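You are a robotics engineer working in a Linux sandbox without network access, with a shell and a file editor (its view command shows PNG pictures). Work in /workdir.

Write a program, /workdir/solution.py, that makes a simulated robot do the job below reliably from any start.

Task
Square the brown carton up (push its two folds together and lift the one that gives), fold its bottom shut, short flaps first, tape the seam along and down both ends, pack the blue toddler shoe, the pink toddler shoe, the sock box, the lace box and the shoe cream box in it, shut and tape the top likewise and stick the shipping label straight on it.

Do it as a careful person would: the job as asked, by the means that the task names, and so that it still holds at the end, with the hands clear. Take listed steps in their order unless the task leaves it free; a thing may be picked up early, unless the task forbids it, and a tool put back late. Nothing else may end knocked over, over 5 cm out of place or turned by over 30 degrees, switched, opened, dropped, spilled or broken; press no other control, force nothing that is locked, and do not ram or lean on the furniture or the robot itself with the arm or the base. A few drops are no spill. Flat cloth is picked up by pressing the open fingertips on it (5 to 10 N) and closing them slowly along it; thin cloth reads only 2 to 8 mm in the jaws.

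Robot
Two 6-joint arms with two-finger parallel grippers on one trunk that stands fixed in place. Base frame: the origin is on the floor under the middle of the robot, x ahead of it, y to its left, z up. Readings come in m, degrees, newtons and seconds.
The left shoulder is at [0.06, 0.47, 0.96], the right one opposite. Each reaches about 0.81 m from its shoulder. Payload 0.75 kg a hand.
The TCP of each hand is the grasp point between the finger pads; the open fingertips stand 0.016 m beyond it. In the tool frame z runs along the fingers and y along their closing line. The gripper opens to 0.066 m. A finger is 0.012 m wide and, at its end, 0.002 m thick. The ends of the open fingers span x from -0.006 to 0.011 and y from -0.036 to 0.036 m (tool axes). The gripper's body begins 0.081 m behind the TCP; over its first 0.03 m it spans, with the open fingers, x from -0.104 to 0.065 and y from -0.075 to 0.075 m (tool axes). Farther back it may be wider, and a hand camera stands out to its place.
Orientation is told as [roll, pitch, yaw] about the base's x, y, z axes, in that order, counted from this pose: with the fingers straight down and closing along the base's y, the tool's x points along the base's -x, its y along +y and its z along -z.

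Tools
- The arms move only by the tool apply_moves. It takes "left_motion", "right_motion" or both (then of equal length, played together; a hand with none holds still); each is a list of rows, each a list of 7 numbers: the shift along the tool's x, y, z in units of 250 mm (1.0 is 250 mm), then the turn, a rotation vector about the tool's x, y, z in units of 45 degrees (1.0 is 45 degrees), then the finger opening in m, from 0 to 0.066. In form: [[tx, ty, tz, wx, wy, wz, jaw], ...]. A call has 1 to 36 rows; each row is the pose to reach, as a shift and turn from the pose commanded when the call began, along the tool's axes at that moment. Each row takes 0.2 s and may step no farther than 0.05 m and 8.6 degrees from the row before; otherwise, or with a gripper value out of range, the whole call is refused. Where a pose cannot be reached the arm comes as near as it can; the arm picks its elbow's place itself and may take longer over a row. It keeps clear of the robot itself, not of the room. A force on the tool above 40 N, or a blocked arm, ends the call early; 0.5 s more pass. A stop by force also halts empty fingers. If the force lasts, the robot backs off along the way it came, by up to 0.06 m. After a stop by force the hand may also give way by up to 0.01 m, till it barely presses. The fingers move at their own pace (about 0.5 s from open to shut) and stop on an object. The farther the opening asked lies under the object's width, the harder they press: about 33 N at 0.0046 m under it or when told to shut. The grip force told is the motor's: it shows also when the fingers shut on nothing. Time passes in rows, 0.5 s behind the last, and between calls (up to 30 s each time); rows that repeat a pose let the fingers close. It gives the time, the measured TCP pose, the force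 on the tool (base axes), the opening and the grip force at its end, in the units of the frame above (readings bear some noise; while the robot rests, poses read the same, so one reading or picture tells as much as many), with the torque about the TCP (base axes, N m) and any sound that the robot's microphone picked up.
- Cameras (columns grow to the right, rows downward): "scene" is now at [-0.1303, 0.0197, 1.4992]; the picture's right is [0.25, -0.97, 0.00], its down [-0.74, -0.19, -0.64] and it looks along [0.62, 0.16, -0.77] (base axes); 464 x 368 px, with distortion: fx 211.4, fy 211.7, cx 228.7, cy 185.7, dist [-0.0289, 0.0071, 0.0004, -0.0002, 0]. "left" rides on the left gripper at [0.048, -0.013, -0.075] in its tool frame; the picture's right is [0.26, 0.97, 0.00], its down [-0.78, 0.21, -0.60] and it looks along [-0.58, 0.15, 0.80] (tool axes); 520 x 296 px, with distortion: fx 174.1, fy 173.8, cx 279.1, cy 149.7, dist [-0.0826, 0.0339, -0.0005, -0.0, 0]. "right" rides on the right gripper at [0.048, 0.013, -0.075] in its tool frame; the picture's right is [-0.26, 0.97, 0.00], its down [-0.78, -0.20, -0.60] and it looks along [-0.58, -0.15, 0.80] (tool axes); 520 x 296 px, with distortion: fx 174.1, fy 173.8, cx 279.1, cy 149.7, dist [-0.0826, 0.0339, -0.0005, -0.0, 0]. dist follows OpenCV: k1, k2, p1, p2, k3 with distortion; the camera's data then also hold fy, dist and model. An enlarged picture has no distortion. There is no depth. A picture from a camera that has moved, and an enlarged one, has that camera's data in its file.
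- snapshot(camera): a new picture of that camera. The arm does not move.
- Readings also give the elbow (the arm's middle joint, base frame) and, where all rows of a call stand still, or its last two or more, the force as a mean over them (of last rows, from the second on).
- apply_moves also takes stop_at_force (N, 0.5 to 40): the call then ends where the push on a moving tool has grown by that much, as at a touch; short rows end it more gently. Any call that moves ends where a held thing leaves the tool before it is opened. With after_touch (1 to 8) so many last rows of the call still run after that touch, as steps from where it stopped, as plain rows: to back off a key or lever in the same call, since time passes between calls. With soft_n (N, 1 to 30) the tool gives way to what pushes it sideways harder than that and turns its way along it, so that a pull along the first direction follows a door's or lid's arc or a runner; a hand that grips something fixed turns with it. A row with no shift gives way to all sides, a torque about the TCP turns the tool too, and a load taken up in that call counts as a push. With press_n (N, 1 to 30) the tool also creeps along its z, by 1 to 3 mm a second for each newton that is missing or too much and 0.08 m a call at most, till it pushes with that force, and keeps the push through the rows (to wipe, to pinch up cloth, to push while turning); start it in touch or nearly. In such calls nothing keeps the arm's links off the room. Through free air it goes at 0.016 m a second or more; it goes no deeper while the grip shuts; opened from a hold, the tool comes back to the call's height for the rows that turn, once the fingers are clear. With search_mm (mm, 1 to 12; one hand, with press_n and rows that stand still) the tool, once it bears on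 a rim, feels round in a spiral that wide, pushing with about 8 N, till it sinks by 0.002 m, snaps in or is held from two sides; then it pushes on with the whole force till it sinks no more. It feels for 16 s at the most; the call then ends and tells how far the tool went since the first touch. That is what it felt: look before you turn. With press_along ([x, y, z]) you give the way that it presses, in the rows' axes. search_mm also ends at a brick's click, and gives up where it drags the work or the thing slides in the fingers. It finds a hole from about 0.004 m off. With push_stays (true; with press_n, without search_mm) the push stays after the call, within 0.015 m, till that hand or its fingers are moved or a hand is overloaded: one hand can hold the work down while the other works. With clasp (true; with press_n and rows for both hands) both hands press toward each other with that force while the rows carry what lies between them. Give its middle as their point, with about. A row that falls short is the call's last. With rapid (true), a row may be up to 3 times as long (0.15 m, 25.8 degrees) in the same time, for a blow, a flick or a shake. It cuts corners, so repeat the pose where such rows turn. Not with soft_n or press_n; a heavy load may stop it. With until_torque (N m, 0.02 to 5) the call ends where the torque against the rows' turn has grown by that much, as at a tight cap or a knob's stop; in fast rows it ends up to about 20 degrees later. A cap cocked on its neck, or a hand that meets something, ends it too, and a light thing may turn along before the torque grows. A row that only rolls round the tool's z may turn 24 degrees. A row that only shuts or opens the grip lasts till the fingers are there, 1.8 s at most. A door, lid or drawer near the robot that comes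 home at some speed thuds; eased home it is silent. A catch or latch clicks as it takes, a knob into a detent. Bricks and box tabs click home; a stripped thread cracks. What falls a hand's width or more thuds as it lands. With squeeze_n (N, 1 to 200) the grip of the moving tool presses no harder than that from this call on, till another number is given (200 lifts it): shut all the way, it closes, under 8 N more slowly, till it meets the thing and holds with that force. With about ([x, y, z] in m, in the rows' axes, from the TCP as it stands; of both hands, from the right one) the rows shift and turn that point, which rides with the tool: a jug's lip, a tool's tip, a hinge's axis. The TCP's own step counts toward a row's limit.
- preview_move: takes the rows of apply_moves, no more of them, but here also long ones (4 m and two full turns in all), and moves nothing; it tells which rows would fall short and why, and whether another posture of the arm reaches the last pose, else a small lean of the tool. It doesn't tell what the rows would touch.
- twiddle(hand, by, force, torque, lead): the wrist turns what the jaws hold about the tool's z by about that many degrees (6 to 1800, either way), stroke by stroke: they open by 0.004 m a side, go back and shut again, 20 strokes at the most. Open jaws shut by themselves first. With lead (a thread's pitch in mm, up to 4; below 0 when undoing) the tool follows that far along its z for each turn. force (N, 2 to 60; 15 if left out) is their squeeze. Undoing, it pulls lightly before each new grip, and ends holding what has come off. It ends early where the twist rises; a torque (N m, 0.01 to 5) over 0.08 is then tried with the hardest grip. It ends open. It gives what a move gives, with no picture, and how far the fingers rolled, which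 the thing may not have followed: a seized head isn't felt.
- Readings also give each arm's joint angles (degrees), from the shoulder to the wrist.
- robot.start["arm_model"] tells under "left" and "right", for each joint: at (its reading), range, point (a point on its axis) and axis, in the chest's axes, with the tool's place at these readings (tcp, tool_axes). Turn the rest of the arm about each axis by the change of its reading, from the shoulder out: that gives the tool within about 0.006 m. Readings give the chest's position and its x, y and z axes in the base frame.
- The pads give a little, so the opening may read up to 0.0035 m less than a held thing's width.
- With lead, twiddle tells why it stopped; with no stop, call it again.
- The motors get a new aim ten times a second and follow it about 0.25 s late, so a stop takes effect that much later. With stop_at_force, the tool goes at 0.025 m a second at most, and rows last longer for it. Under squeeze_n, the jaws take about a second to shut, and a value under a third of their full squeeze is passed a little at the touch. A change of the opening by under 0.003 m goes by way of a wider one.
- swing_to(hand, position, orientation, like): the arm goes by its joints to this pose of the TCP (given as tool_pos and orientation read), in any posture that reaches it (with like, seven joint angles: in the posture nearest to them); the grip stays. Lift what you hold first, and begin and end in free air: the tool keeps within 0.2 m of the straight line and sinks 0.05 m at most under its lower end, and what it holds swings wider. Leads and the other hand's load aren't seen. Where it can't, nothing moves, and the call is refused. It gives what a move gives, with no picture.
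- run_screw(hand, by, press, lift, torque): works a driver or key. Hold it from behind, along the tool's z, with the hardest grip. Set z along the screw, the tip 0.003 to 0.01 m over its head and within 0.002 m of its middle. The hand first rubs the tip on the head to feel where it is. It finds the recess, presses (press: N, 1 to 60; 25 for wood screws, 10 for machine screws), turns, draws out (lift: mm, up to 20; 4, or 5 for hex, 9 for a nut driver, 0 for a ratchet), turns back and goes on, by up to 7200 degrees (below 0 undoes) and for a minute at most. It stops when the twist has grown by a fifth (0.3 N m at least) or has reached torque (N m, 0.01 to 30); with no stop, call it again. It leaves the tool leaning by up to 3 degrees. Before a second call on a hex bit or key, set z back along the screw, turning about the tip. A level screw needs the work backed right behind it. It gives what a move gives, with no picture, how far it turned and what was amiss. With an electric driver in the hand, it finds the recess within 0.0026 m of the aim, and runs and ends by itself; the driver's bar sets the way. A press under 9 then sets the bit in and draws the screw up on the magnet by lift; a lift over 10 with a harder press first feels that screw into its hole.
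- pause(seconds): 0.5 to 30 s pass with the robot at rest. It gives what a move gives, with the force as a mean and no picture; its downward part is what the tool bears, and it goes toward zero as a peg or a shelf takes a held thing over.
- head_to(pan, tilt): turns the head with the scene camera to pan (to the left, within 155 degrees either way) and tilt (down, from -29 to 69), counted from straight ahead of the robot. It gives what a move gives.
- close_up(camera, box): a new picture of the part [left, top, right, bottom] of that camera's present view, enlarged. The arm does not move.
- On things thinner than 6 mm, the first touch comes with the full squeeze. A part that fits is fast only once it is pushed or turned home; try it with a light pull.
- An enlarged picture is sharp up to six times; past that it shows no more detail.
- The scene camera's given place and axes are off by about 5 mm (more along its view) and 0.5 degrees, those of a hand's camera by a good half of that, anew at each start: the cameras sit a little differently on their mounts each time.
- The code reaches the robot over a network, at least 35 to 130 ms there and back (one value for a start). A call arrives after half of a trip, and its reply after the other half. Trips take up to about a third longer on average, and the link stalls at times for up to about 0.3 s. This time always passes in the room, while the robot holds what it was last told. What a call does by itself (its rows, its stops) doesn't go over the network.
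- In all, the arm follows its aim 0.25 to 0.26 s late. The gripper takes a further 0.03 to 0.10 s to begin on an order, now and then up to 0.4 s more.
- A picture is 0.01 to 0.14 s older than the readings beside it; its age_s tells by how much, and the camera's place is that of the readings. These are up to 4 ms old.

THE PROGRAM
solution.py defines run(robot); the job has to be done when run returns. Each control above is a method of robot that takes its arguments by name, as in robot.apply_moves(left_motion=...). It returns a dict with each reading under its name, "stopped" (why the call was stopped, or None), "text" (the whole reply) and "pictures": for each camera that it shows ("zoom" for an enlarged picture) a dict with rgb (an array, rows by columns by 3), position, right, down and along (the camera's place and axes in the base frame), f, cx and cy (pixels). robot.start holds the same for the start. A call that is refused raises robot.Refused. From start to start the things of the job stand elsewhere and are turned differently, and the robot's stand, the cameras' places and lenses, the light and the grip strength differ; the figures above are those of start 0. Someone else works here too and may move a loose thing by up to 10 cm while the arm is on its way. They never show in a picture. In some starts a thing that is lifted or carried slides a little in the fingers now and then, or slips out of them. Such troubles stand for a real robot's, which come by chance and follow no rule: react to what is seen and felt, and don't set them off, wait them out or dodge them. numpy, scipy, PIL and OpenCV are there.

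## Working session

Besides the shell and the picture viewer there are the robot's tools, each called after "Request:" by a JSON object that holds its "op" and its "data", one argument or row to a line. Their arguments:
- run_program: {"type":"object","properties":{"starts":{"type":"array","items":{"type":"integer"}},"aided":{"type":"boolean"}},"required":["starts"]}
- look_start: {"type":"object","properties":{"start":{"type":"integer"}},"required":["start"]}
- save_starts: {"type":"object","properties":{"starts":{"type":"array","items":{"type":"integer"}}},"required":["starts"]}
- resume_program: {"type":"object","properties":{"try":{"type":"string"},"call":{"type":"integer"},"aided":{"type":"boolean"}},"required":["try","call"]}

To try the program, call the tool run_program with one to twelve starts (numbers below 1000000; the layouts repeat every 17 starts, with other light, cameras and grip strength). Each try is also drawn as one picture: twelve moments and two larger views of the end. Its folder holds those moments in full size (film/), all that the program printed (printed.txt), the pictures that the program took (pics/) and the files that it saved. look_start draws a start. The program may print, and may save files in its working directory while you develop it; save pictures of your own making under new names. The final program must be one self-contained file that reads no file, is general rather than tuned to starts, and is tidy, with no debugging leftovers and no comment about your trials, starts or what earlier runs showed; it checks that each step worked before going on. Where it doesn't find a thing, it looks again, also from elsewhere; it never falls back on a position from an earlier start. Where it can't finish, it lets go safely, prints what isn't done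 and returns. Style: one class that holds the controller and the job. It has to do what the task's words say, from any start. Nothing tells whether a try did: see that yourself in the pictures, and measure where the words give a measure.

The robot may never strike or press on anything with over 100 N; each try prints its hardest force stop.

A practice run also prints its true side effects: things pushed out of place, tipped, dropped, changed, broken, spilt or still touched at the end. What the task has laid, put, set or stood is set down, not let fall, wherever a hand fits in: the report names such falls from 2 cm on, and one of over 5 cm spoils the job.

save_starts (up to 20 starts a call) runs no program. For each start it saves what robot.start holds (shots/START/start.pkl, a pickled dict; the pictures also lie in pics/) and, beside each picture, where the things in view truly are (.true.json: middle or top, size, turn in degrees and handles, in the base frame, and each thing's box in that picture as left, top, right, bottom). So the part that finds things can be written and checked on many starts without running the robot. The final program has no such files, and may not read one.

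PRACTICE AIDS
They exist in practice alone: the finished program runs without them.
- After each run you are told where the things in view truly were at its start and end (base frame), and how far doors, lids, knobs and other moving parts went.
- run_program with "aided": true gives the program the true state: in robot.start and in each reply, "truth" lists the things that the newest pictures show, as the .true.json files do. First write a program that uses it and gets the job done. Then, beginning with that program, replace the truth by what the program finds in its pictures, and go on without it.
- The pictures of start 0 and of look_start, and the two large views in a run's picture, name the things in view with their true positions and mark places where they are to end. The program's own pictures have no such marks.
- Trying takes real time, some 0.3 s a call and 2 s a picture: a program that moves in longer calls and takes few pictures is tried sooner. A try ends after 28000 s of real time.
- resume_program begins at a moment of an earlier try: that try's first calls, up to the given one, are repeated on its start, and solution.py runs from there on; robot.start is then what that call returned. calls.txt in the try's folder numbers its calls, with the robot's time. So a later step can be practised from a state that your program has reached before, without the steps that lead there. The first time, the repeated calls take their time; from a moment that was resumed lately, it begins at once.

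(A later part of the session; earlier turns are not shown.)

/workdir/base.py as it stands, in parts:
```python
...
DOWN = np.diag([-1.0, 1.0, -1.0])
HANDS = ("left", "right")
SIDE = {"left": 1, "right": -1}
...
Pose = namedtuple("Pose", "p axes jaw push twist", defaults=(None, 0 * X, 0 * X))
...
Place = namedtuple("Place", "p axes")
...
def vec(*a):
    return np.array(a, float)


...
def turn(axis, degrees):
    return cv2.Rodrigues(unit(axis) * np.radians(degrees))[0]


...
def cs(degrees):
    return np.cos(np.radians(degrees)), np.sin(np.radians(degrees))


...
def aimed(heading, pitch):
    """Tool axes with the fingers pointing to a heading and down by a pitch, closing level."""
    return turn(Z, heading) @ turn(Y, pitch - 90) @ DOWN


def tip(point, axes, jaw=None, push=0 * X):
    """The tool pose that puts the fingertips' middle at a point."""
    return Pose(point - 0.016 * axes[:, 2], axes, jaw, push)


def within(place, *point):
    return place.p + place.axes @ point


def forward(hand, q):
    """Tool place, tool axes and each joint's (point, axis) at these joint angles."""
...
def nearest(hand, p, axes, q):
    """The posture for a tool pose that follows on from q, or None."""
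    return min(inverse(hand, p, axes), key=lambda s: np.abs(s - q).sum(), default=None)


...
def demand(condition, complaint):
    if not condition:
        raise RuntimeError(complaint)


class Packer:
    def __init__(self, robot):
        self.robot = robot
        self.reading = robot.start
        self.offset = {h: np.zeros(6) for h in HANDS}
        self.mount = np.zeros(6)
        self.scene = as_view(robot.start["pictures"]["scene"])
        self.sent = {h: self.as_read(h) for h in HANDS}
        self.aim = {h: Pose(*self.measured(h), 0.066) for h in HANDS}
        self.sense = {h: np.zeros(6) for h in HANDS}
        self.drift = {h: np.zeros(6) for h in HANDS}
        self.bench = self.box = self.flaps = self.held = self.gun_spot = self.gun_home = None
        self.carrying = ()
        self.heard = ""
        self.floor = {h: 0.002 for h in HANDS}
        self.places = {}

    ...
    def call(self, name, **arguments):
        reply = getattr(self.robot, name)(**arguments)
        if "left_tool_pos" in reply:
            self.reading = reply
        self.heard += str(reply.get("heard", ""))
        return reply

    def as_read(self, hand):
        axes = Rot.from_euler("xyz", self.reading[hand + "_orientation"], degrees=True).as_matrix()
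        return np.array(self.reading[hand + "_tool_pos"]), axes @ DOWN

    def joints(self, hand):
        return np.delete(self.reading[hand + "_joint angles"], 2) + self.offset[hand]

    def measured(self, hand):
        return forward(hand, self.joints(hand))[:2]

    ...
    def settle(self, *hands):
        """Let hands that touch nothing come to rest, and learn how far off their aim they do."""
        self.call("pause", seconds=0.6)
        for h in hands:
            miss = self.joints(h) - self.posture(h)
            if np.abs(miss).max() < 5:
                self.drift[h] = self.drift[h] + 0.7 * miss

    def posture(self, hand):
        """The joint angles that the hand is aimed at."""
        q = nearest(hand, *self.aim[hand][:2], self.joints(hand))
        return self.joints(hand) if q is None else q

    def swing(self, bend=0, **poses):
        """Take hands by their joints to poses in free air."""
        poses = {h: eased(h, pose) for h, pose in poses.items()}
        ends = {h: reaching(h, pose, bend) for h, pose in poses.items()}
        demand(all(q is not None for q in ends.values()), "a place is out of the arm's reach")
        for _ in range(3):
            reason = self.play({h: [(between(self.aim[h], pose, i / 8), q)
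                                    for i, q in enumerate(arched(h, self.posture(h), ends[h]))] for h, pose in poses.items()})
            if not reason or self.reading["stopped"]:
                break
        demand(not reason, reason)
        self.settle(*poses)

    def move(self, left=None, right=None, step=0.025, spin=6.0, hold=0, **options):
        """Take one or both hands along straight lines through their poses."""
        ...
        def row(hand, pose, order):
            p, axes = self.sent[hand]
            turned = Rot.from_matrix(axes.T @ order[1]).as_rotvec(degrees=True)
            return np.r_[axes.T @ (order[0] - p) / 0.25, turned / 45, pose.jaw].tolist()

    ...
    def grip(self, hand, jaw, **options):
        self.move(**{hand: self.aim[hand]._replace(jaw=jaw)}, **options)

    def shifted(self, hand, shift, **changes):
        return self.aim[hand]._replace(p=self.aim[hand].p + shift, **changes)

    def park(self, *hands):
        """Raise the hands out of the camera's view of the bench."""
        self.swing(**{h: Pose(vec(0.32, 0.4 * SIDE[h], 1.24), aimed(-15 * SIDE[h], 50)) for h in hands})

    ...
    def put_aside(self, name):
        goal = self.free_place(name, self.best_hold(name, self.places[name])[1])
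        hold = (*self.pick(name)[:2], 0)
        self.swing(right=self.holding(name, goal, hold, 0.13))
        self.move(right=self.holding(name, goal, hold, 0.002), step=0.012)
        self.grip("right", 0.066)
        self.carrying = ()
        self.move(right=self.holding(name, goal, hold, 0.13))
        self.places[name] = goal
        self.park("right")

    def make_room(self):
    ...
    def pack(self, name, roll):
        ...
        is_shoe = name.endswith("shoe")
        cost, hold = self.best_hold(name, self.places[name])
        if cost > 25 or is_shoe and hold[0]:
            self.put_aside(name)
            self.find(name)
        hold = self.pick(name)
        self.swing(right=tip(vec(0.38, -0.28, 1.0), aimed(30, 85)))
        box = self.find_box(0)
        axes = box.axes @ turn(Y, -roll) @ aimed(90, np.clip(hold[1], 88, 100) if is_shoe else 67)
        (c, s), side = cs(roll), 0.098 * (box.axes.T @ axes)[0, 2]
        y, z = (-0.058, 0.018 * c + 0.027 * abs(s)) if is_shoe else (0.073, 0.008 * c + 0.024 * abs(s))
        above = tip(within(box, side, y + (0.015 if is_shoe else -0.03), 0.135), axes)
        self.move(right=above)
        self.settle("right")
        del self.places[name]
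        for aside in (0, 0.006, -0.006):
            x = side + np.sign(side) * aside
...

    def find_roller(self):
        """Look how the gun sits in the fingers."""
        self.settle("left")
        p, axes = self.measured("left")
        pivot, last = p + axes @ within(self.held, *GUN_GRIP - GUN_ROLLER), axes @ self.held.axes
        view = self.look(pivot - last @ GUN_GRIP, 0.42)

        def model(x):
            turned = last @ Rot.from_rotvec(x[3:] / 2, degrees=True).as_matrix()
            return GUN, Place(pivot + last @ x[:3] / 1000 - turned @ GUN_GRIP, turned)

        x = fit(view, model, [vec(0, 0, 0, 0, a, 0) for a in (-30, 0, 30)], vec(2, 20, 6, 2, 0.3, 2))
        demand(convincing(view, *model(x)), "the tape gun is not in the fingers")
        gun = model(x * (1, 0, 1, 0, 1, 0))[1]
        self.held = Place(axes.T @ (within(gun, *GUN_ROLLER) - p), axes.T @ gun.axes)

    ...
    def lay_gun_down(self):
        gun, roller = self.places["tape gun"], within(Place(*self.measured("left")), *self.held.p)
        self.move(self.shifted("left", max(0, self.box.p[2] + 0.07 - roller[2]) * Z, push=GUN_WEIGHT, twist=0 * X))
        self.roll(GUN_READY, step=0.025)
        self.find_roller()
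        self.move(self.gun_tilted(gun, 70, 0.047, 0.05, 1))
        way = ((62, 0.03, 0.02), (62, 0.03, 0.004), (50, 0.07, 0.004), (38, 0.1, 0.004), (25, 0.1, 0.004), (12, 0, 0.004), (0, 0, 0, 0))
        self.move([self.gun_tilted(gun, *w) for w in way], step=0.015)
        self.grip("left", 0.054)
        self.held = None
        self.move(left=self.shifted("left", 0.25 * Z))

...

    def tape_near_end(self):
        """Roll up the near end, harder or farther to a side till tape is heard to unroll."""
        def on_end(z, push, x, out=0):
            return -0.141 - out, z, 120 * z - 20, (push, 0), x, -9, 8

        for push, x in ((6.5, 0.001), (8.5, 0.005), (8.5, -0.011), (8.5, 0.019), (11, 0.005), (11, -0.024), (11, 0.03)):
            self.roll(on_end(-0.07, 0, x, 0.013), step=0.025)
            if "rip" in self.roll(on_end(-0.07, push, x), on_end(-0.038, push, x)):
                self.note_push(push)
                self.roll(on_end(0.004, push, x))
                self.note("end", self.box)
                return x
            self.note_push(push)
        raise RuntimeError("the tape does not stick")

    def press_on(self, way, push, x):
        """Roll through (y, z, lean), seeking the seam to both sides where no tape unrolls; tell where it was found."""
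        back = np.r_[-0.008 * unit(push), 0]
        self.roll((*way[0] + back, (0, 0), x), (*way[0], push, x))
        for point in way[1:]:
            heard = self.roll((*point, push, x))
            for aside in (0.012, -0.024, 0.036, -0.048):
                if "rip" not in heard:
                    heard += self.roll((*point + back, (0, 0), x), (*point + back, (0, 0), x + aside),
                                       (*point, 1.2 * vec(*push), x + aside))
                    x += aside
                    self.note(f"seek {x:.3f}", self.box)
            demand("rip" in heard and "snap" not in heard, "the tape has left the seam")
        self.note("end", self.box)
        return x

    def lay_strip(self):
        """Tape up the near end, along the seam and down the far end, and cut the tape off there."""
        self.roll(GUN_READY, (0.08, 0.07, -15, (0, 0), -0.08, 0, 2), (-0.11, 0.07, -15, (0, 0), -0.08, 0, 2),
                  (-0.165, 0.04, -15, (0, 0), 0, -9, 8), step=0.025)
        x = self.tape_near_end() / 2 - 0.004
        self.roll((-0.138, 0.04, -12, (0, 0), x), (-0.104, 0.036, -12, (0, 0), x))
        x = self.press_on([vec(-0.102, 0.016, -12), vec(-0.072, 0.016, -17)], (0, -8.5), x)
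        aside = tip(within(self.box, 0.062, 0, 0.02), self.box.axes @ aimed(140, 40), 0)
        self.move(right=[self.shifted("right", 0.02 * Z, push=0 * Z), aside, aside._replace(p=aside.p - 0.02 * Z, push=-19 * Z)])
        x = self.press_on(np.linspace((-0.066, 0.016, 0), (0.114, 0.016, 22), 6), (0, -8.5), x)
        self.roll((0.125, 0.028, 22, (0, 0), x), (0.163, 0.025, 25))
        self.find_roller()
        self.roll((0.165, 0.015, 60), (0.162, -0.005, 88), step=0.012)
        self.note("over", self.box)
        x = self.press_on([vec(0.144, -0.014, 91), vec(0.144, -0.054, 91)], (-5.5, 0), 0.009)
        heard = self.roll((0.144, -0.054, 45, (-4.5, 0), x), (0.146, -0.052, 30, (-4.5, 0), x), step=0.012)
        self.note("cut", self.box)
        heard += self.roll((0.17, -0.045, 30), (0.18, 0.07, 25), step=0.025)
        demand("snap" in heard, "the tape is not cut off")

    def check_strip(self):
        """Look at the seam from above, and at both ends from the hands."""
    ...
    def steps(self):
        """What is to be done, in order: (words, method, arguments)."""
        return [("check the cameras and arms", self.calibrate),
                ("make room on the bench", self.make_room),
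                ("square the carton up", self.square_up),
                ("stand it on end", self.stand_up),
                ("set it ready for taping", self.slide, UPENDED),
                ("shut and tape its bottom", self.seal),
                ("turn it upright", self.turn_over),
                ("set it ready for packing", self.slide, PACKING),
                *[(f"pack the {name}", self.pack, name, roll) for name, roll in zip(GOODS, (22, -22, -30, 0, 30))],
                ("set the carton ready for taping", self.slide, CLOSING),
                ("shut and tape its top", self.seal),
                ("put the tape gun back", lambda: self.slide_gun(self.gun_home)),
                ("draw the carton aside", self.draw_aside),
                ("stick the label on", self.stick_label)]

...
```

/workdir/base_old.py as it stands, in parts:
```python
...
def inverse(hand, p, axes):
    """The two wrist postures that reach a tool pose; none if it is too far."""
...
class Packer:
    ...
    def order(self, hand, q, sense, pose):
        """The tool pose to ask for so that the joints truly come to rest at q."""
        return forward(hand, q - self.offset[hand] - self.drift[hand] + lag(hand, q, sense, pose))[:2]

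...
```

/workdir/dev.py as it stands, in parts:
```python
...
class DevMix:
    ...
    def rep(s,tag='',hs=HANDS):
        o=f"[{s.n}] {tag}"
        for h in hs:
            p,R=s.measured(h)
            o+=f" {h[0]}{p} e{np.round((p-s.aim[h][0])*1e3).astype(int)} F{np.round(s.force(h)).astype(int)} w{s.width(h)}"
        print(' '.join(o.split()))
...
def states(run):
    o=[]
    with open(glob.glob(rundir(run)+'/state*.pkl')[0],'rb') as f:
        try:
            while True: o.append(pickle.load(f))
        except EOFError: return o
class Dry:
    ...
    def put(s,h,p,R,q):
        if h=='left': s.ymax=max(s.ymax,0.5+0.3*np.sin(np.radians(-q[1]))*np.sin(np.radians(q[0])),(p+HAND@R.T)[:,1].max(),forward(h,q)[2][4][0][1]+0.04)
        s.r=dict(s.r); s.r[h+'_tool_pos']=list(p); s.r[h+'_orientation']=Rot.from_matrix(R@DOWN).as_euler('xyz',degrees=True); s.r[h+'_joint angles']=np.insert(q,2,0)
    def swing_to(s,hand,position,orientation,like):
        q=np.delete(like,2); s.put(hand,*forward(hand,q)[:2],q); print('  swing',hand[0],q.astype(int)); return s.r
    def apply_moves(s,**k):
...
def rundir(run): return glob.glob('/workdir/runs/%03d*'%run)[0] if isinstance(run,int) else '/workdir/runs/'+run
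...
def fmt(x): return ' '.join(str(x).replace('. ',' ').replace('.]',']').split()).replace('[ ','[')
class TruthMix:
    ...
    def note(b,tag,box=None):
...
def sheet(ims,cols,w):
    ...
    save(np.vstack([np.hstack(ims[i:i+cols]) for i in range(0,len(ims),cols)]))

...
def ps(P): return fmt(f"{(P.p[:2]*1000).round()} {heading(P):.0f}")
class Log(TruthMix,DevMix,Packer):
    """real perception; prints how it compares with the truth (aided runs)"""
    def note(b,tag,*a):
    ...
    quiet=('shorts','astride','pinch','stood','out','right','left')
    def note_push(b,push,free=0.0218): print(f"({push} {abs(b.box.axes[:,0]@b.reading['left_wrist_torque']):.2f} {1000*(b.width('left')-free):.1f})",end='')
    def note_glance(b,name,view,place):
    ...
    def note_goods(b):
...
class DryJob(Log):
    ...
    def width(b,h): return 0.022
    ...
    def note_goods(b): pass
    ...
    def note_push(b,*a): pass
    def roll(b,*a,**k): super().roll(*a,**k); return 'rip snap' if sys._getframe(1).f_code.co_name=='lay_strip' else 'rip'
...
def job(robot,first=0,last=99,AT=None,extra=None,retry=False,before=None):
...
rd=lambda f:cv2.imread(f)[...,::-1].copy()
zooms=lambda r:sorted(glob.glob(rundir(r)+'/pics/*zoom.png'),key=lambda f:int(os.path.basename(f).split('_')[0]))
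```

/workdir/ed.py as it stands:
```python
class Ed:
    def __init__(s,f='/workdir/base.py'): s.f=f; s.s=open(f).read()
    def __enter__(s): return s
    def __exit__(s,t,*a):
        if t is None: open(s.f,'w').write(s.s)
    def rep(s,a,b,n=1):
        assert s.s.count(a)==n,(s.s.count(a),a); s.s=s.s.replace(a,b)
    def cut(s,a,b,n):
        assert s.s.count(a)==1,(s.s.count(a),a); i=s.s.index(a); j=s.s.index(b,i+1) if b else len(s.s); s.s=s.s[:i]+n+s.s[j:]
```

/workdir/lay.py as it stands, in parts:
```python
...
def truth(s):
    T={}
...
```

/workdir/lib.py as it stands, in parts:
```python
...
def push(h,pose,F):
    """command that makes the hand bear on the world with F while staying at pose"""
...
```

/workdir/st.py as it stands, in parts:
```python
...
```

Request:
{"op": "resume_program", "data": {
  "try": "108_start8",
  "call": 662,
  "aided": true
}}

```text
start 8: the program ran to its end; ended at 1344 s after 50 calls; force stops 0; side effects: shoe cream box was let fall 2 cm into its place; picture: runs/109_start8/film.png
truly, at the start (base frame, m): blue toddler shoe middle [0.275, -0.291, 0.781], turned 180.0 degrees; brown carton inside top [0.421, 0.277, 0.828], turned -100.0 degrees; pink toddler shoe middle [0.538, -0.223, 0.781], turned -116.0 degrees; sock box middle [0.354, -0.202, 0.756], turned 101.0 degrees; lace box middle [0.338, -0.096, 0.752], turned -157.0 degrees; shoe cream box middle [0.44, -0.072, 0.757], turned 133.0 degrees; shipping label middle [0.697, 0.328, 0.815], turned -101.0 degrees; brown carton right bottom flap middle [0.341, 0.077, 0.745], turned to -0.0 degrees (shut 90.0, open 0.0); brown carton back bottom flap middle [0.344, 0.118, 0.752], turned to 0.0 degrees (shut 90.0, open 0.0); brown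 carton back wall middle [0.441, 0.101, 0.752], turned to 178.0 degrees (shut 90.0, open 0.0); brown carton back top flap middle [0.539, 0.085, 0.752], turned to 0.0 degrees (shut 90.0, open 0.0); brown carton front bottom flap middle [0.372, 0.285, 0.742], turned to 0.0 degrees (shut 90.0, open 0.0); brown carton left bottom flap middle [0.383, 0.324, 0.749], turned to 0.0 degrees (shut 90.0, open 0.0); brown carton left wall middle [0.476, 0.308, 0.749], turned to 2.0 degrees (shut 90.0, open 0.0); carton leaflet middle [0.737, -0.011, 0.873], turned -90.0 degrees; brown carton front top flap middle [0.567, 0.252, 0.742], turned to 0.0 degrees (shut 90.0, open 0.0)
truly, at the end (base frame, m): brown carton middle [0.428, 0.069, 0.797], turned -113.0 degrees; shipping label middle [0.697, 0.328, 0.815], turned -101.0 degrees; brown carton right wall middle [0.299, -0.012, 0.797], turned to 91.2 degrees (shut 90.0, open 0.0); brown carton left wall middle [0.398, 0.222, 0.797], turned to 91.2 degrees (shut 90.0, open 0.0); brown carton right top flap middle [0.317, 0.028, 0.849], turned to 90.0 degrees (shut 90.0, open 0.0); brown carton left top flap middle [0.38, 0.182, 0.849], turned to 90.0 degrees (shut 90.0, open 0.0); brown carton right bottom flap middle [0.317, 0.028, 0.745], turned to 89.7 degrees (shut 90.0, open 0.0); brown carton back top flap middle [0.309, 0.124, 0.853], turned to 90.1 degrees (shut 90.0, open 0.0); brown carton front top flap middle [0.388, 0.086, 0.853], turned to 90.3 degrees (shut 90.0, open 0.0); brown carton back wall middle [0.269, 0.141, 0.797], turned to 88.8 degrees (shut 90.0, open 0.0); red tape gun middle [0.389, 0.532, 0.769], turned 32.0 degrees; label feeder middle [0.723, 0.323, 0.777], turned -101.0 degrees; carton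 leaflet middle [0.737, -0.011, 0.873], turned -90.0 degrees
truly, parts that move: brown carton right bottom flap turns from 90 (shut) to 0 (open) degrees: -0 at the start, -0 to 89.7 on the way, 89.7 at the end; brown carton back bottom flap turns from 90 (shut) to 0 (open) degrees: 0 at the start, 0 to 0 on the way, 0 at the end; brown carton back wall turns from 90 (shut) to 0 (open) degrees: 178 at the start, 88.7 to 178 on the way, 88.8 at the end; brown carton back top flap turns from 90 (shut) to 0 (open) degrees: 0 at the start, -0.5 to 90.3 on the way, 90.1 at the end; brown carton front bottom flap turns from 90 (shut) to 0 (open) degrees: 0 at the start, 0 to 0 on the way, 0 at the end; brown carton left bottom flap turns from 90 (shut) to 0 (open) degrees: 0 at the start, 0 to 89.8 on the way, 89.7 at the end; brown carton left wall turns from 90 (shut) to 0 (open) degrees: 2 at the start, 2 to 91.3 on the way, 91.2 at the end; brown carton front top flap turns from 90 (shut) to 0 (open) degrees: 0 at the start, -1.4 to 90.3 on the way, 90.3 at the end
ERR Refused('row 1 steps farther than a row can; nothing mov 711
```

```bash
cd /workdir; ./lg 109
```

```text
109_start8
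== 14 @663
r (6.5 0.62 1.3)[669] end e[13 9 -5] F[4 -11 -4] w23 roller[15 -143 -9] lean-14 side11 inhand[146 7 132] M-0.58 w23.1
!! 670 heard snap
r r [673] end e[-1 -7 -1] F[4 -9 1] w22 roller[-1 -75 15] lean-18 side16 inhand[146 37 127] M0.11 w22.1
r r r r r r [681] end e[-0 -1 2] F[3 -1 4] w22 roller[-1 114 15] lean21 side15 inhand[145 33 130] M-0.17 w21.8
held [140 32 135] true [147 32 129] 2
[686] over e[-1 -8 -1] F[-2 -3 -2] w22 roller[-12 149 -0] lean90 side12 inhand[149 34 128] M0.45 w21.8
r r [689] end e[1 3 3] F[-2 10 0] w22 roller[5 144 -48] lean92 side13 inhand[149 37 126] M0.36 w21.8
!! 690 heard snap, rip
[691] cut L e[-2 -9 1] F[0 4 -5] w25 roller[-12 161 -60] lean23 side7 inhand[148 64 112] M0.43 w24.8
!! 692 heard snap
held [150 32 120] true [147 56 117] 9
ERR Refused('row 1 steps farther than a row can; nothing moved') ['seal:8', 'check_strip:1277', 'park:586', 'swing:516', 'play:550', 'send:560', 'call:14', 'call:471', 'call:67', '_answer:53']
```

```bash
cd /workdir && python st.py 109 663 672; python st.py 109 688 712 | cut -c1-200; tail -18 runs/109_start8/calls.txt | tr '\n' ';'; python - <<'E'
from dev import *
z=zooms(109); print([os.path.basename(f) for f in z]); fs=sorted(glob.glob('runs/109_start8/film/*'))
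sheet([rd(f) for f in z[:3]+z[-3:-1]+fs[-1:]],3,480)
E
./lg 105_start8
```

```text
663 1249 l[-36 225 216] e[1 -0 1] F[-4 -1 -6] w21.8 r[28 26 21] e[19 -1 11] F[4 3 19] w64.6 R[17 165 38] M0.23 
664 1256 l[-24 -242 223] e[2 0 6] F[-3 9 -6] w21.8 r[28 26 21] e[19 -1 11] F[4 3 20] w64.3 R[8 -164 47] M-0.05 
665 1257 l[-29 -272 90] e[3 -2 6] F[-4 10 -4] w21.8 r[28 26 21] e[19 -1 11] F[4 4 21] w64.3 R[9 -156 -63] M-0.15 
666 1260 l[-18 -238 118] e[12 8 -6] F[5 -13 -5] w23.1 r[28 26 21] e[19 -1 11] F[5 4 19] w64.3 R[16 -124 -37] M-0.62 rip
667 1262 l[-15 -223 169] e[13 9 -5] F[4 -11 -4] w23.1 r[28 26 21] e[19 -1 11] F[4 4 21] w64.3 R[17 -123 5] M-0.58 
670 1265 l[-39 -178 213] e[2 -4 -1] F[3 -7 -4] w22.1 r[28 26 21] e[19 -1 11] F[4 2 20] w64.6 R[3 -105 37] M0.07 snap
671 1267 l[-39 -176 195] e[2 -3 0] F[1 -3 5] w22.1 r[28 26 21] e[18 -1 11] F[4 3 20] w64.3 R[6 -106 18] M0.56 rip
672 1268 l[-41 -165 187] e[-1 -7 -1] F[4 -9 1] w22.1 r[28 26 21] e[19 -1 11] F[4 4 20] w64.6 R[1 -81 15] M0.11 rip
688 1300 l[-27 339 -22] e[1 3 3] F[-2 10 0] w21.8 r[70 -7 19] e[-1 1 9] F[-0 -1 22] w0.0 R[10 146 -43] M0.36 rip
690 1304 l[-30 205 131] e[-2 -9 1] F[0 4 -5] w24.8 r[70 -7 20] e[-1 1 9] F[-0 -0 23] w0.0 R[5 130 -49] M0.43 snap, rip
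692 1306 l[-39 234 256] e[-2 2 -1] F[-0 -0 -8] w23.5 r[70 -7 20] e[-1 1 9] F[0 -1 23] w0.0 R[-2 182 69] M0.18 snap
693 1308 l[-39 235 257] e[-2 3 -0] F[1 0 -7] w23.5 r[72 -10 102] e[1 -1 -8] F[4 9 -0] w0.0 R[-2 183 69] M0.21 
694 1309 l[-39 233 256] e[-2 1 -1] F[-0 -0 -7] w23.5 r[72 -10 102] e[1 -1 -8] F[5 10 0] w0.0 R[-3 182 69] M0.12 
695 1311 l[-73 205 249] e[1 3 1] F[1 1 -7] w23.1 r[72 -10 102] e[1 -1 -8] F[4 9 -0] w0.0 R[-78 203 51] M0.07 
696 1312 l[-73 205 249] e[0 3 2] F[1 0 -7] w23.1 r[72 -10 102] e[1 -2 -8] F[3 9 -1] w0.0 R[-79 204 52] M0.10 
697 1312 l[-73 205 249] e[0 3 2] F[1 0 -7] w23.1 r[72 -10 102] e[1 -2 -8] F[3 9 -1] w0.0 R[-96 204 56] M0.10 
698 1317 l[-179 321 127] e[0 0 -1] F[0 -1 -2] w22.4 r[72 -10 104] e[1 -2 -7] F[3 7 -0] w0.0 R[-110 368 -50] M-0.20 
699 1323 l[-147 358 -99] e[5 -3 1] F[-2 -1 9] w22.1 r[72 -10 104] e[0 -2 -6] F[4 5 -1] w0.0 R[-14 499 -83] M0.05 
700 1325 l[-149 358 -99] e[4 -3 1] F[-1 -0 -1] w54.1 r[70 -10 105] e[-1 -2 -5] F[3 6 -0] w0.0 
701 1328 l[-151 360 151] e[2 -1 1] F[-0 0 -3] w54.1 r[70 -10 105] e[-1 -2 -5] F[2 5 0] w0.0 
702 1334 l[-149 261 385] e[0 2 -0] F[-1 1 -3] w54.1 r[167 -480 378] e[-1 -5 -7] F[3 0 3] w0.0 
703 1336 l[-149 261 385] e[0 2 -0] F[-1 -0 -3] w54.1 r[167 -481 377] e[-1 -6 -8] F[2 0 3] w0.0 
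704 1336 l[-149 261 385] e[-0 2 -0] F[-1 -0 -3] w54.1 r[168 -481 377] e[-1 -6 -8] F[2 0 3] w0.0 
706 1342 l[1 224 46] e[1 -2 2] F[0 0 1] w66.0 r[-11 -226 43] e[-11 0 -2] F[-1 2 2] w65.6 
707 1343 l[1 223 45] e[1 -3 1] F[0 -0 2] w66.0 r[-11 -226 42] e[-11 0 -3] F[-1 -1 2] w65.6 
694 1309.3 s apply_moves;695 1310.7 s apply_moves;696 1311.9 s pause;697 1312.0 s close_up;698 1317.1 s apply_moves;699 1323.1 s apply_moves;700 1325.0 s apply_moves;701 1327.8 s apply_moves;702 1334.3 s apply_moves;703 1335.5 s pause;704 1335.6 s close_up;705 1336.7 s close_up;706 1341.9 s apply_moves;707 1343.0 s pause;708 1343.2 s snapshot;709 1343.2 s close_up;710 1343.4 s snapshot;711 1343.5 s close_up;['727_zoom.png', '734_zoom.png', '738_zoom.png', '746_zoom.png', '749_zoom.png', '751_zoom.png', '754_zoom.png', '756_zoom.png', '762_zoom.png', '770_zoom.png', '771_zoom.png', '775_zoom.png', '777_zoom.png']
105_start8
held [147 32 120] true [154 30 116] 2
 box [354 92] -44 true [346 94] -43
(6.5 0.74 1.3)r (8.5 0.87 1.7)r [365] end e[6 9 -0] F[-0 -5 -7] w24 roller[10 -144 -9] lean-13 side9 inhand[148 2 129] M-0.87 w23.5
r r [369] end L e[-3 -7 3] F[3 -5 2] w22 roller[10 -75 15] lean-17 side17 inhand[146 32 130] M0.37 w21.8
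r r r r r rr [377] end e[0 -6 4] F[-2 -2 4] w22 roller[11 107 16] lean24 side15 inhand[147 31 131] M-0.37 w21.8
held [141 32 134] true [148 30 131] 2
[382] over L e[2 -5 0] F[-3 -5 -3] w22 roller[-1 157 -4] lean89 side8 inhand[148 33 131] M0.44 w21.8
r r [385] end e[4 -3 2] F[-4 3 -2] w22 roller[-2 141 -57] lean91 side5 inhand[155 40 120] M0.39 w22.1
[391] cut L e[1 -1 5] F[5 7 -0] w23 roller[-18 168 -52] lean16 side-7 inhand[162 56 103] M0.44 w23.1
!! 392 heard snap
held [146 32 130] true [149 38 127] 2
[404] x box[349 91 939] -43 tilt0 rack91 l90 r90 f90 b90 L e[2 -3 3] F[-6 -3 -2] w66 R e[1 2 2] F[-1 3 -1] w0
```

View /workdir/pics/a.png

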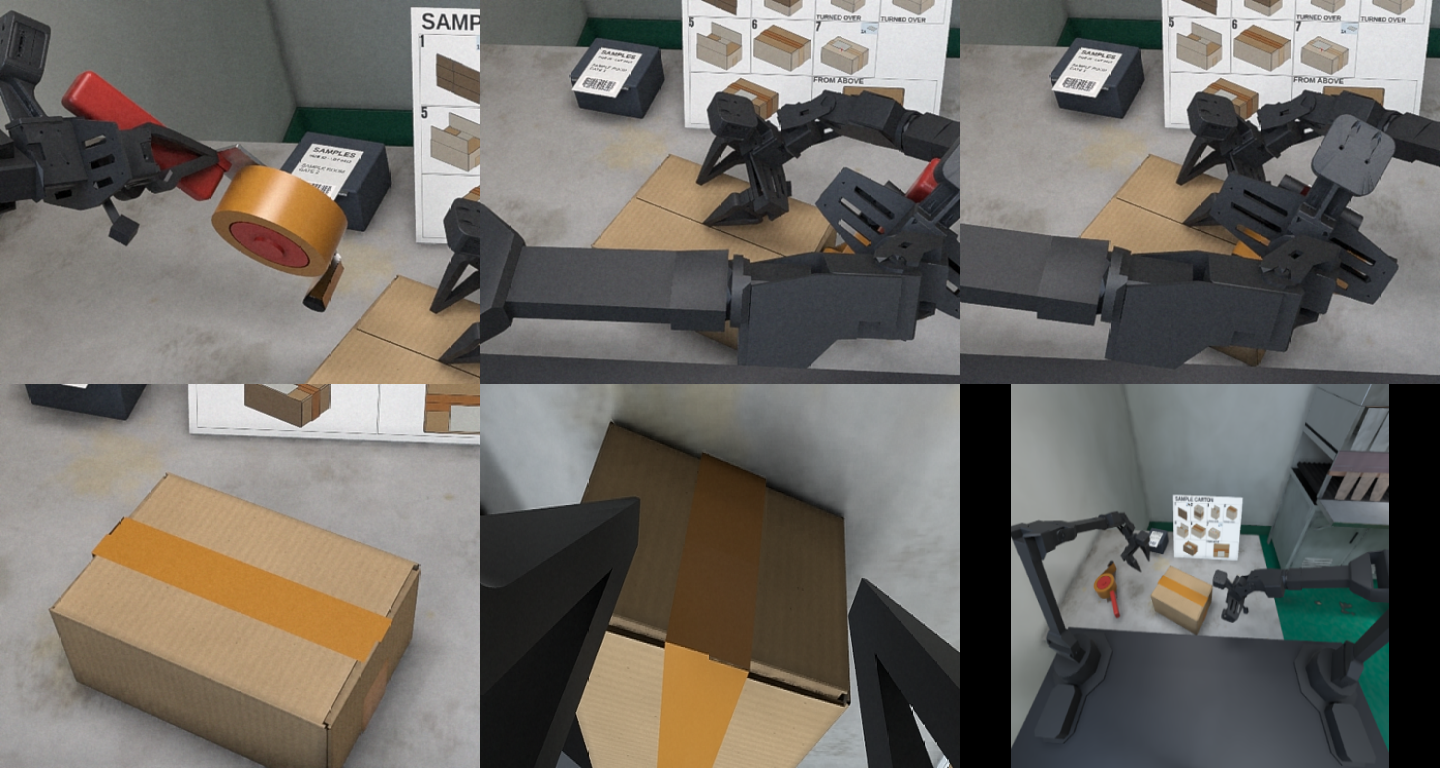

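```bash
cd /workdir && python - <<'E'
from dev import *
for n,d,r in states(109):
    if n in (698,703,706,707):
        b=Log.__new__(Log); b.__dict__.update(d); b.reading=r
        print(n,b.joints('right').round(),(b.joints('right')-b.posture('right')).round(1),b.drift['right'].round(1),b.drift['left'].round(1))
print(ps(b.gun_home),ps(b.places['tape gun']),b.offset)
E
grep -h -o "red tape gun middle[^;]*" -r runs/105_start8/*.txt | head; python -c "
from lay import truth
print(truth(8).get('red tape gun'))"
```

```text
698 [ 43.  55.  35.  48.  77. -78.] [-0.   0.4  0.2 -0.4  0.3  0.4] [-0.2 -0.3 -1.9  0.   0.3  0.4] [-0.1 -0.9  0.   0.8 -0.2 -0.7]
703 [ 13. -35.  96.   2.  80.  -2.] [-2.1 -1.   2.   1.7 -0.4 -1.6] [-1.7 -1.1 -0.5  1.2  0.  -0.7] [-0.4 -1.   0.2  0.7 -0.5 -0.2]
706 [ 62.   7. 117.   3.  34.  -9.] [ 1.9  0.1  0.2 -1.5 -0.3  1. ] [-1.7 -1.1 -0.5  1.2  0.  -0.7] [-0.4 -1.   0.2  0.7 -0.5 -0.2]
707 [ 62.   7. 117.   3.  34.  -9.] [ 1.9  0.2  0.2 -1.5 -0.4  1. ] [-0.4 -0.9 -0.3  0.1 -0.3 -0. ] [-0.2 -1.   0.2  0.8 -0.6 -0.4]
[377 552] 18 [389 538] 33 {'left': array([ 0.516, -0.329,  0.133, -0.739, -1.232,  0.   ]), 'right': array([ 0.601, -0.036, -0.588, -2.092, -0.005,  0.   ])}
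None
```

```bash
cd /workdir; grep -n -A12 "swing_to" base_old.py | head -40; python - <<'E'
from dev import *
for run in (107,108,109):
  L={int(l.split()[0]):l.split()[3] for l in open(rundir(run)+'/calls.txt')}; o=[]
  for n,d,r in states(run):
    if L.get(n)=='pause':
        b=Log.__new__(Log); b.__dict__.update(d); b.reading=r; h='right'
        if not b.aim[h].push.any():
          P=b.order(h,b.joints(h)+b.drift[h],b.sense[h],b.aim[h]); S=b.sent[h]
          o.append(fmt(f"{n}{(S[0]*100).round()}{((P[0]-S[0])*1000).round()}{Rot.from_matrix(P[1]@S[1].T).as_rotvec(degrees=True).round(1)}"))
  print(run,*o[::3 if run==107 else 1],sep='\n')
for n,d,r in states(109):
    if n in (672,674,693): print(n,[q.round(1) for q in inverse('right',*d['sent']['right'])][:1])
E
```

```text
107
407[32 -40 123][-4 -4 5][1 -1 0.1]
423[32 -39 124][-5 -4 8][1.2 -1.4 0.3]
450[29 -29 91][2 3 5][1.2 -1.2 0.3]
462[36 -3 100][-1 2 11][1.1 -0.7 0.3]
482[55 -20 85][-0 10 12][1.4 -1.1 0.1]
499[32 -40 123][-4 -4 6][1.2 -1.4 -0.3]
515[33 -40 123][-4 -4 6][1 -1.2 -0.3]
528[38 -28 101][-0 2 5][1.2 -0.6 0.3]
545[60 -36 90][2 3 10][0.9 -0.9 0.3]
557[38 6 101][-1 2 14][1.2 -0.9 0.5]
571[46 -36 84][3 4 6][1.4 -0.7 0 ]
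588[32 -40 123][-4 -3 6][1 -1.3 0.3]
601[32 -40 123][-5 -3 5][0.9 -1.1 -0.1]
108
605[32 -40 124][-6 -4 5][0.9 -1.1 0.2]
608[30 -4 97][2 3 10][1.3 -1.1 0.1]
622[49 9 100][1 1 18][1.4 -1.2 -0.1]
109
696[42 6 97][4 -1 7][0.2 -0.6 -0.3]
703[32 -40 123][-5 -6 6][1.1 -1.2 -0.5]
707[25 -10 89][1 4 8][1.2 -0.9 0.1]
672 [array([ 51.6,  55.9,  57.8,  54.5,  48.9, -83.1])]
674 [array([ 42.6,  62.3,  45.3,  51.9,  69.3, -89.4])]
693 [array([ 42.7,  52.9,  36.8,  51. ,  76.1, -78.2])]
```

```bash
cd /workdir && cat > solution.py <<'E'
import sys
sys.path.insert(0,'/workdir')
from dev import *
def res(b,t):
    o=t
    for h in HANDS:
        P=b.order(h,b.joints(h)+b.drift[h],b.sense[h],b.aim[h]); S=b.sent[h]
        o+=fmt(f" {h}{((P[0]-S[0])*1000).round()}{Rot.from_matrix(P[1]@S[1].T).as_rotvec(degrees=True).round(1)}")
    print(o,b.reading['time_s'])
def ex(b):
    res(b,'before')
    for h in HANDS:
        p,A=b.sent[h]
        r=b.call('swing_to',hand=h,position=p.tolist(),orientation=Rot.from_matrix(A@DOWN).as_euler('xyz',degrees=True).tolist(),like=b.reading[h+'_joint angles'])
        b.drift[h]*=0
    print(r['text'][:200]); res(b,'after')
    b.swing(**{h: tip(within(b.box, 0, 0.22 * g, 0.15), b.box.axes @ aimed(-90 * g, 68), 0.066) for h, g in SIDE.items()}); res(b,'low')
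    b.swing(**{h: Pose(vec(0.55,0.3*g,1.0),aimed(0,80)) for h, g in SIDE.items()}); res(b,'far')
    b.park(*HANDS); res(b,'park')
def run(robot): job(robot,6,5,('107_start8',602),ex)
E
python - <<'E'
from ed import Ed
with Ed() as e:
    e.rep("""        orders, sense = {h: [] for h in ways}, dict(self.sense)
        for i in range(1,""","""        sense = dict(self.sense)
        orders = {h: [(way[0][0], self.order(h, way[0][1], sense[h], way[0][0]), sense[h])] for h, way in ways.items()}
        if all(np.abs(self.row(h, *orders[h][0][:2])[:6]).max() < 0.025 for h in ways):
            orders = {h: [] for h in ways}
        for i in range(1,""")
    e.cut('    def send(self, orders','        while any(orders','''    def row(self, hand, pose, order):
        p, axes = self.sent[hand]
        turned = Rot.from_matrix(axes.T @ order[1]).as_rotvec(degrees=True)
        return np.r_[axes.T @ (order[0] - p) / 0.25, turned / 45, pose.jaw].tolist()

    def send(self, orders, **options):
        """Give the arms their orders, passing over slight shortfalls; tell why the motion was cut short, if it was."""
''')
    e.rep("""            reply = self.call("apply_moves", **{h + "_motion": [row(h, *o[:2]) for o in orders[h][:36]] for h in orders}, **options)
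""","""            rows = {h + "_motion": [self.row(h, *o[:2]) for o in orders[h][:36]] for h in orders}
            reply = self.call("apply_moves", **rows, **options)
""")
    e.rep("step = row(h,","step = self.row(h,")
E
sed -n 540,580p base.py
```

```text
    def play(self, ways, **options):
        """Run through lists of (pose, joint angles) together, in rows that are short enough."""
        sense = dict(self.sense)
        orders = {h: [(way[0][0], self.order(h, way[0][1], sense[h], way[0][0]), sense[h])] for h, way in ways.items()}
        if all(np.abs(self.row(h, *orders[h][0][:2])[:6]).max() < 0.025 for h in ways):
            orders = {h: [] for h in ways}
        for i in range(1, len(next(iter(ways.values())))):
            count = max(rows_needed(h, way[i - 1][1], way[i][1]) for h, way in ways.items())
            for h, way in ways.items():
                (a, qa), (b, qb) = way[i - 1:i + 1]
                for t in np.arange(1, count + 1) / count:
                    pose, sense[h] = between(a, b, t), np.clip(sense[h] + (qb - qa) / count / 0.15, -1, 1)
                    orders[h].append((pose, self.order(h, qa + t * (qb - qa), sense[h], pose), sense[h]))
        return self.send(orders, **options)

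    def row(self, hand, pose, order):
        p, axes = self.sent[hand]
        turned = Rot.from_matrix(axes.T @ order[1]).as_rotvec(degrees=True)
        return np.r_[axes.T @ (order[0] - p) / 0.25, turned / 45, pose.jaw].tolist()

    def send(self, orders, **options):
        """Give the arms their orders, passing over slight shortfalls; tell why the motion was cut short, if it was."""
        while any(orders.values()):
            rows = {h + "_motion": [self.row(h, *o[:2]) for o in orders[h][:36]] for h in orders}
            reply = self.call("apply_moves", **rows, **options)
            if reply["stopped"]:
                for h in HANDS:
                    self.aim[h], self.sent[h] = Pose(*self.measured(h), self.aim[h].jaw), self.as_read(h)
                return reply["stopped"]
            short = {key.split()[0]: text for key, text in reply.items() if "out of reach" in key}
            done = min((int(re.search(r"\d+", text)[0]) for text in short.values()), default=36)
            for h in orders:
                (self.aim[h], self.sent[h], self.sense[h]), orders[h] = orders[h][:done][-1], orders[h][done:]
            for h in short:
                self.sent[h] = self.order(h, self.joints(h), self.sense[h], self.aim[h])
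                self.aim[h] = Pose(*self.measured(h), *self.aim[h][2:])
            for h, text in short.items():
                step = self.row(h, *orders[h][0][:2]) if orders[h] else np.zeros(6)
                if not re.search(r"short by 0\.00", text) or np.linalg.norm(step[:3]) > 0.19 or np.linalg.norm(step[3:6]) > 0.185:
                    return f"the {h} hand falls short in {text}"
        return None
```

Request:
{"op": "resume_program", "data": {
  "try": "107_start8",
  "call": 602,
  "aided": true
}}

```text
start 8: the program ran to its end; ended at 1147 s after 9 calls; force stops 0; side effects: shoe cream box was let fall 2 cm into its place; picture: runs/110_start8/film.png
truly, at the start (base frame, m): blue toddler shoe middle [0.275, -0.291, 0.781], turned 180.0 degrees; brown carton inside top [0.421, 0.277, 0.828], turned -100.0 degrees; pink toddler shoe middle [0.538, -0.223, 0.781], turned -116.0 degrees; sock box middle [0.354, -0.202, 0.756], turned 101.0 degrees; lace box middle [0.338, -0.096, 0.752], turned -157.0 degrees; shoe cream box middle [0.44, -0.072, 0.757], turned 133.0 degrees; shipping label middle [0.697, 0.328, 0.815], turned -101.0 degrees; brown carton right bottom flap middle [0.341, 0.077, 0.745], turned to -0.0 degrees (shut 90.0, open 0.0); brown carton back bottom flap middle [0.344, 0.118, 0.752], turned to 0.0 degrees (shut 90.0, open 0.0); brown carton back wall middle [0.441, 0.101, 0.752], turned to 178.0 degrees (shut 90.0, open 0.0); brown carton back top flap middle [0.539, 0.085, 0.752], turned to 0.0 degrees (shut 90.0, open 0.0); brown carton front bottom flap middle [0.372, 0.285, 0.742], turned to 0.0 degrees (shut 90.0, open 0.0); brown carton left bottom flap middle [0.383, 0.324, 0.749], turned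 to 0.0 degrees (shut 90.0, open 0.0); brown carton left wall middle [0.476, 0.308, 0.749], turned to 2.0 degrees (shut 90.0, open 0.0); carton leaflet middle [0.737, -0.011, 0.873], turned -90.0 degrees; brown carton front top flap middle [0.567, 0.252, 0.742], turned to 0.0 degrees (shut 90.0, open 0.0)
truly, at the end (base frame, m): brown carton middle [0.428, 0.07, 0.797], turned -113.0 degrees; blue toddler shoe middle [0.375, 0.05, 0.788], turned 70.0 degrees; pink toddler shoe middle [0.286, 0.094, 0.788], turned 68.0 degrees; lace box middle [0.381, 0.183, 0.759], turned 154.0 degrees; shoe cream box middle [0.44, 0.161, 0.764], turned 157.0 degrees; shipping label middle [0.697, 0.328, 0.815], turned -101.0 degrees; brown carton left top flap middle [0.398, 0.223, 0.892], turned to -0.8 degrees (shut 90.0, open 0.0); brown carton back top flap middle [0.269, 0.141, 0.896], turned to -0.5 degrees (shut 90.0, open 0.0)
truly, parts that move: brown carton right bottom flap turns from 90 (shut) to 0 (open) degrees: -0 at the start, -0 to 89.7 on the way, 89.7 at the end; brown carton back bottom flap turns from 90 (shut) to 0 (open) degrees: 0 at the start, 0 to 0 on the way, 0 at the end; brown carton back wall turns from 90 (shut) to 0 (open) degrees: 178 at the start, 88.7 to 178 on the way, 88.7 at the end; brown carton back top flap turns from 90 (shut) to 0 (open) degrees: 0 at the start, -0.5 to 0 on the way, -0.5 at the end; brown carton front bottom flap turns from 90 (shut) to 0 (open) degrees: 0 at the start, 0 to 90 on the way, 90 at the end; brown carton left bottom flap turns from 90 (shut) to 0 (open) degrees: 0 at the start, 0 to 89.7 on the way, 89.7 at the end; brown carton left wall turns from 90 (shut) to 0 (open) degrees: 2 at the start, 2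 to 91.3 on the way, 91.3 at the end; brown carton front top flap turns from 90 (shut) to 0 (open) degrees: 0 at the start, -1.4 to 0 on the way, -1.4 at the end
END 611
```

```bash
cd /workdir; ./lg 110
```

```text
110_start8
beforeleft[-3 4 5][-0.8 -1 -0.2]right[-5 -3 5][0.9 -1.1 -0.1] 1126.6
time_s: 1128.5
left_tool_pos: [0.3183, 0.4037, 1.2319]
left_orientation: [0.4, -37.9, -15.1]
left_wrist_force: [0.0, 1.4, 0.7]
left_wrist_torque: [-0.01, -0.05, -0.03]
left_gripper_width: 0.0394
left_
afterleft[-3 4 2][0.4 -0.6 -0.2]right[-3 -4 2][-0.3 -0.6 -0.2] 1128.5
lowleft[-0 -0 1][0.1 -0.3 -0.1]right[-0 1 -1][0.1 0.1 0.1] 1135.3
farleft[1 0 1][0 -0.3 -0.1]right[1 -1 1][-0.1 -0.3 -0.2] 1142.0
parkleft[-2 1 1][-0 -0.2 -0.1]right[-2 -0 2][0.1 -0 0.2] 1147.2
```

```bash
cd /workdir && python - <<'E'
from ed import Ed
with Ed() as e:
    e.rep("""        self.drift = {h: np.zeros(6) for h in HANDS}
""","""        self.drift = {h: np.zeros(6) for h in HANDS}
        self.astray = set(HANDS)
""")
    e.rep('''    def posture(self, hand):''','''    def realign(self, hand):
        """Give an arm its order outright; at first and after a motion was cut short, that is only roughly known."""
        self.drift[hand] = np.zeros(6)
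        p, axes = self.order(hand, self.posture(hand), self.sense[hand], self.aim[hand])
        with suppress(self.robot.Refused):
            self.call("swing_to", hand=hand, position=p.tolist(), like=self.reading[hand + "_joint angles"],
                      orientation=Rot.from_matrix(axes @ DOWN).as_euler("xyz", degrees=True).tolist())
            self.sent[hand] = p, axes
            self.astray.remove(hand)

    def posture(self, hand):''')
    e.rep("""        demand(not reason, reason)
        self.settle(*poses)""","""        demand(not reason, reason)
        for hand in sorted(self.astray & poses.keys()):
            self.realign(hand)
        self.settle(*poses)""")
    e.rep("""self.aim[h].jaw), self.as_read(h)
""","""self.aim[h].jaw), self.as_read(h)
                self.astray.update(HANDS)
""")
    e.rep("""            for h in short:
                self.sent[h]""","""            for h in short:
                self.astray.add(h)
                self.sent[h]""")
    e.cut("""        axes = box.axes @ turn(Y, -roll) @ aimed(90""","""        self.park("right")
        self.note_goods()""",'''        y, pitch = (-0.066, np.clip(hold[1], 88, 100)) if is_shoe else (0.072, 67)

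        def inside(roll, up, inward=0, aside=0):
            axes, (c, s) = turn(Y, -roll) @ aimed(90, pitch), np.abs(cs(roll))
            z = up - 0.107 + (0.018 * c + 0.027 * s if is_shoe else 0.008 * c + 0.024 * s)
            return tip(within(box, 0.098 * axes[0, 2] + np.sign(roll) * aside, y - np.sign(y) * inward, z), box.axes @ axes)

        self.move(right=inside(roll, 0.215, 0.026))
        self.settle("right")
        del self.places[name]
        for aside in (0, 0.006, -0.006):
            self.move(right=inside(roll, 0.057, 0.009, aside), step=0.014)
            self.move(right=inside(roll, 0, 0, aside), step=0.005)
            self.note(f"in {self.measured('right')[0][2] - self.aim['right'].p[2]:.3f}")
            if self.measured("right")[0][2] - self.aim["right"].p[2] < 0.015:
                break
        if abs(roll) < 10:
            self.move(right=inside(-6, 0.002), step=0.005)
        self.grip("right", min(0.066, self.width("right") + 0.012))
        self.carrying = ()
        self.move(right=inside(roll, 0.215, 0.026), step=0.015)
''')
    e.rep("(22, -22, -30, 0, 30)","(22, -22, -30, 4, 30)")
    e.cut("    def tape_near_end(self):","    def press_on(",'''    def tape_near_end(self):
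        """Roll up the near end and over its edge, harder or farther to a side till tape is heard to unroll all the way."""
        def up_to(z, push, out=0):
            nonlocal stray
            heard = self.roll((-0.141 - out, z, 120 * z - 20, (push, 0), x - stray, -9, 8), step=0.025 if out else 0.007)
            stray = np.clip(stray + 0.6 * (self.roller()[0] - x), -0.025, 0.025)
            self.note_push(push)
            return "rip" in heard

        stray, stuck = 0.005, False
        for push, x in ((7, 0.002), (8.5, 0.002), (8.5, -0.011), (8.5, 0.015), (11, 0.002), (11, -0.022), (11, 0.026)):
            up_to(-0.035, 0, 0.013)
            up_to(-0.07, 0, 0.013)
            stuck |= up_to(-0.068, push) | up_to(-0.042, push)
            self.note("low", self.box)
            if stuck and up_to(-0.02, push) | up_to(0.004, push):
                self.note("end", self.box)
                stuck = "snap" not in self.roll((-0.138, 0.033, -14, (0, 0), x, -5, 12), (-0.104, 0.031, -12, (0, 0), x))
                if stuck:
                    return x
        raise RuntimeError("the tape does not stick")

''')
    e.rep("""        self.roll((-0.138, 0.04, -12, (0, 0), x), (-0.104, 0.036, -12, (0, 0), x))
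""","")
    e.rep("""        gun, roller = self.places["tape gun"], within(Place(*self.measured("left")), *self.held.p)
        self.move(self.shifted("left", max(0, self.box.p[2] + 0.07 - roller[2]) * Z,""","""        gun = self.places["tape gun"]
        self.move(self.shifted("left", max(0, 0.07 - self.roller()[2]) * Z,""")
    e.rep('''    def find_roller(self):''','''    def roller(self):
        """Where the roller has got to, in the carton's axes."""
        return (within(Place(*self.measured("left")), *self.held.p) - self.box.p) @ self.box.axes

    def find_roller(self):''')
with Ed('dev.py') as e:
    e.rep('''print(f"({push} {abs''','''print(f"({push} x{1000*b.roller()[0]:.0f} {abs''')
    e.rep("q=np.delete(like,2); s.put(hand,*forward(hand,q)[:2],q); print('  swing',hand[0],q.astype(int)); return s.r","p,R=vec(*position),Rot.from_euler('xyz',orientation,degrees=True).as_matrix()@DOWN; s.put(hand,p,R,nearest(hand,p,R,np.delete(like,2))); return s.r")
E
cat > solution.py <<'E'
import sys
sys.path.insert(0,'/workdir')
from dev import *
def seal(b):
    b.lay_strip()
    b.move(right=b.shifted("right", 0.1 * Z, push=0 * Z))
    b.lay_gun_down()
    b.check_strip()
Log.seal=seal
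def run(robot): job(robot,14,17,('108_start8',662))
E
export OMP_NUM_THREADS=1; python dryall.py 8 13
```

```text
8:  moves 2
13: ERR wall shut and tape its top 0.009 moves 3
```

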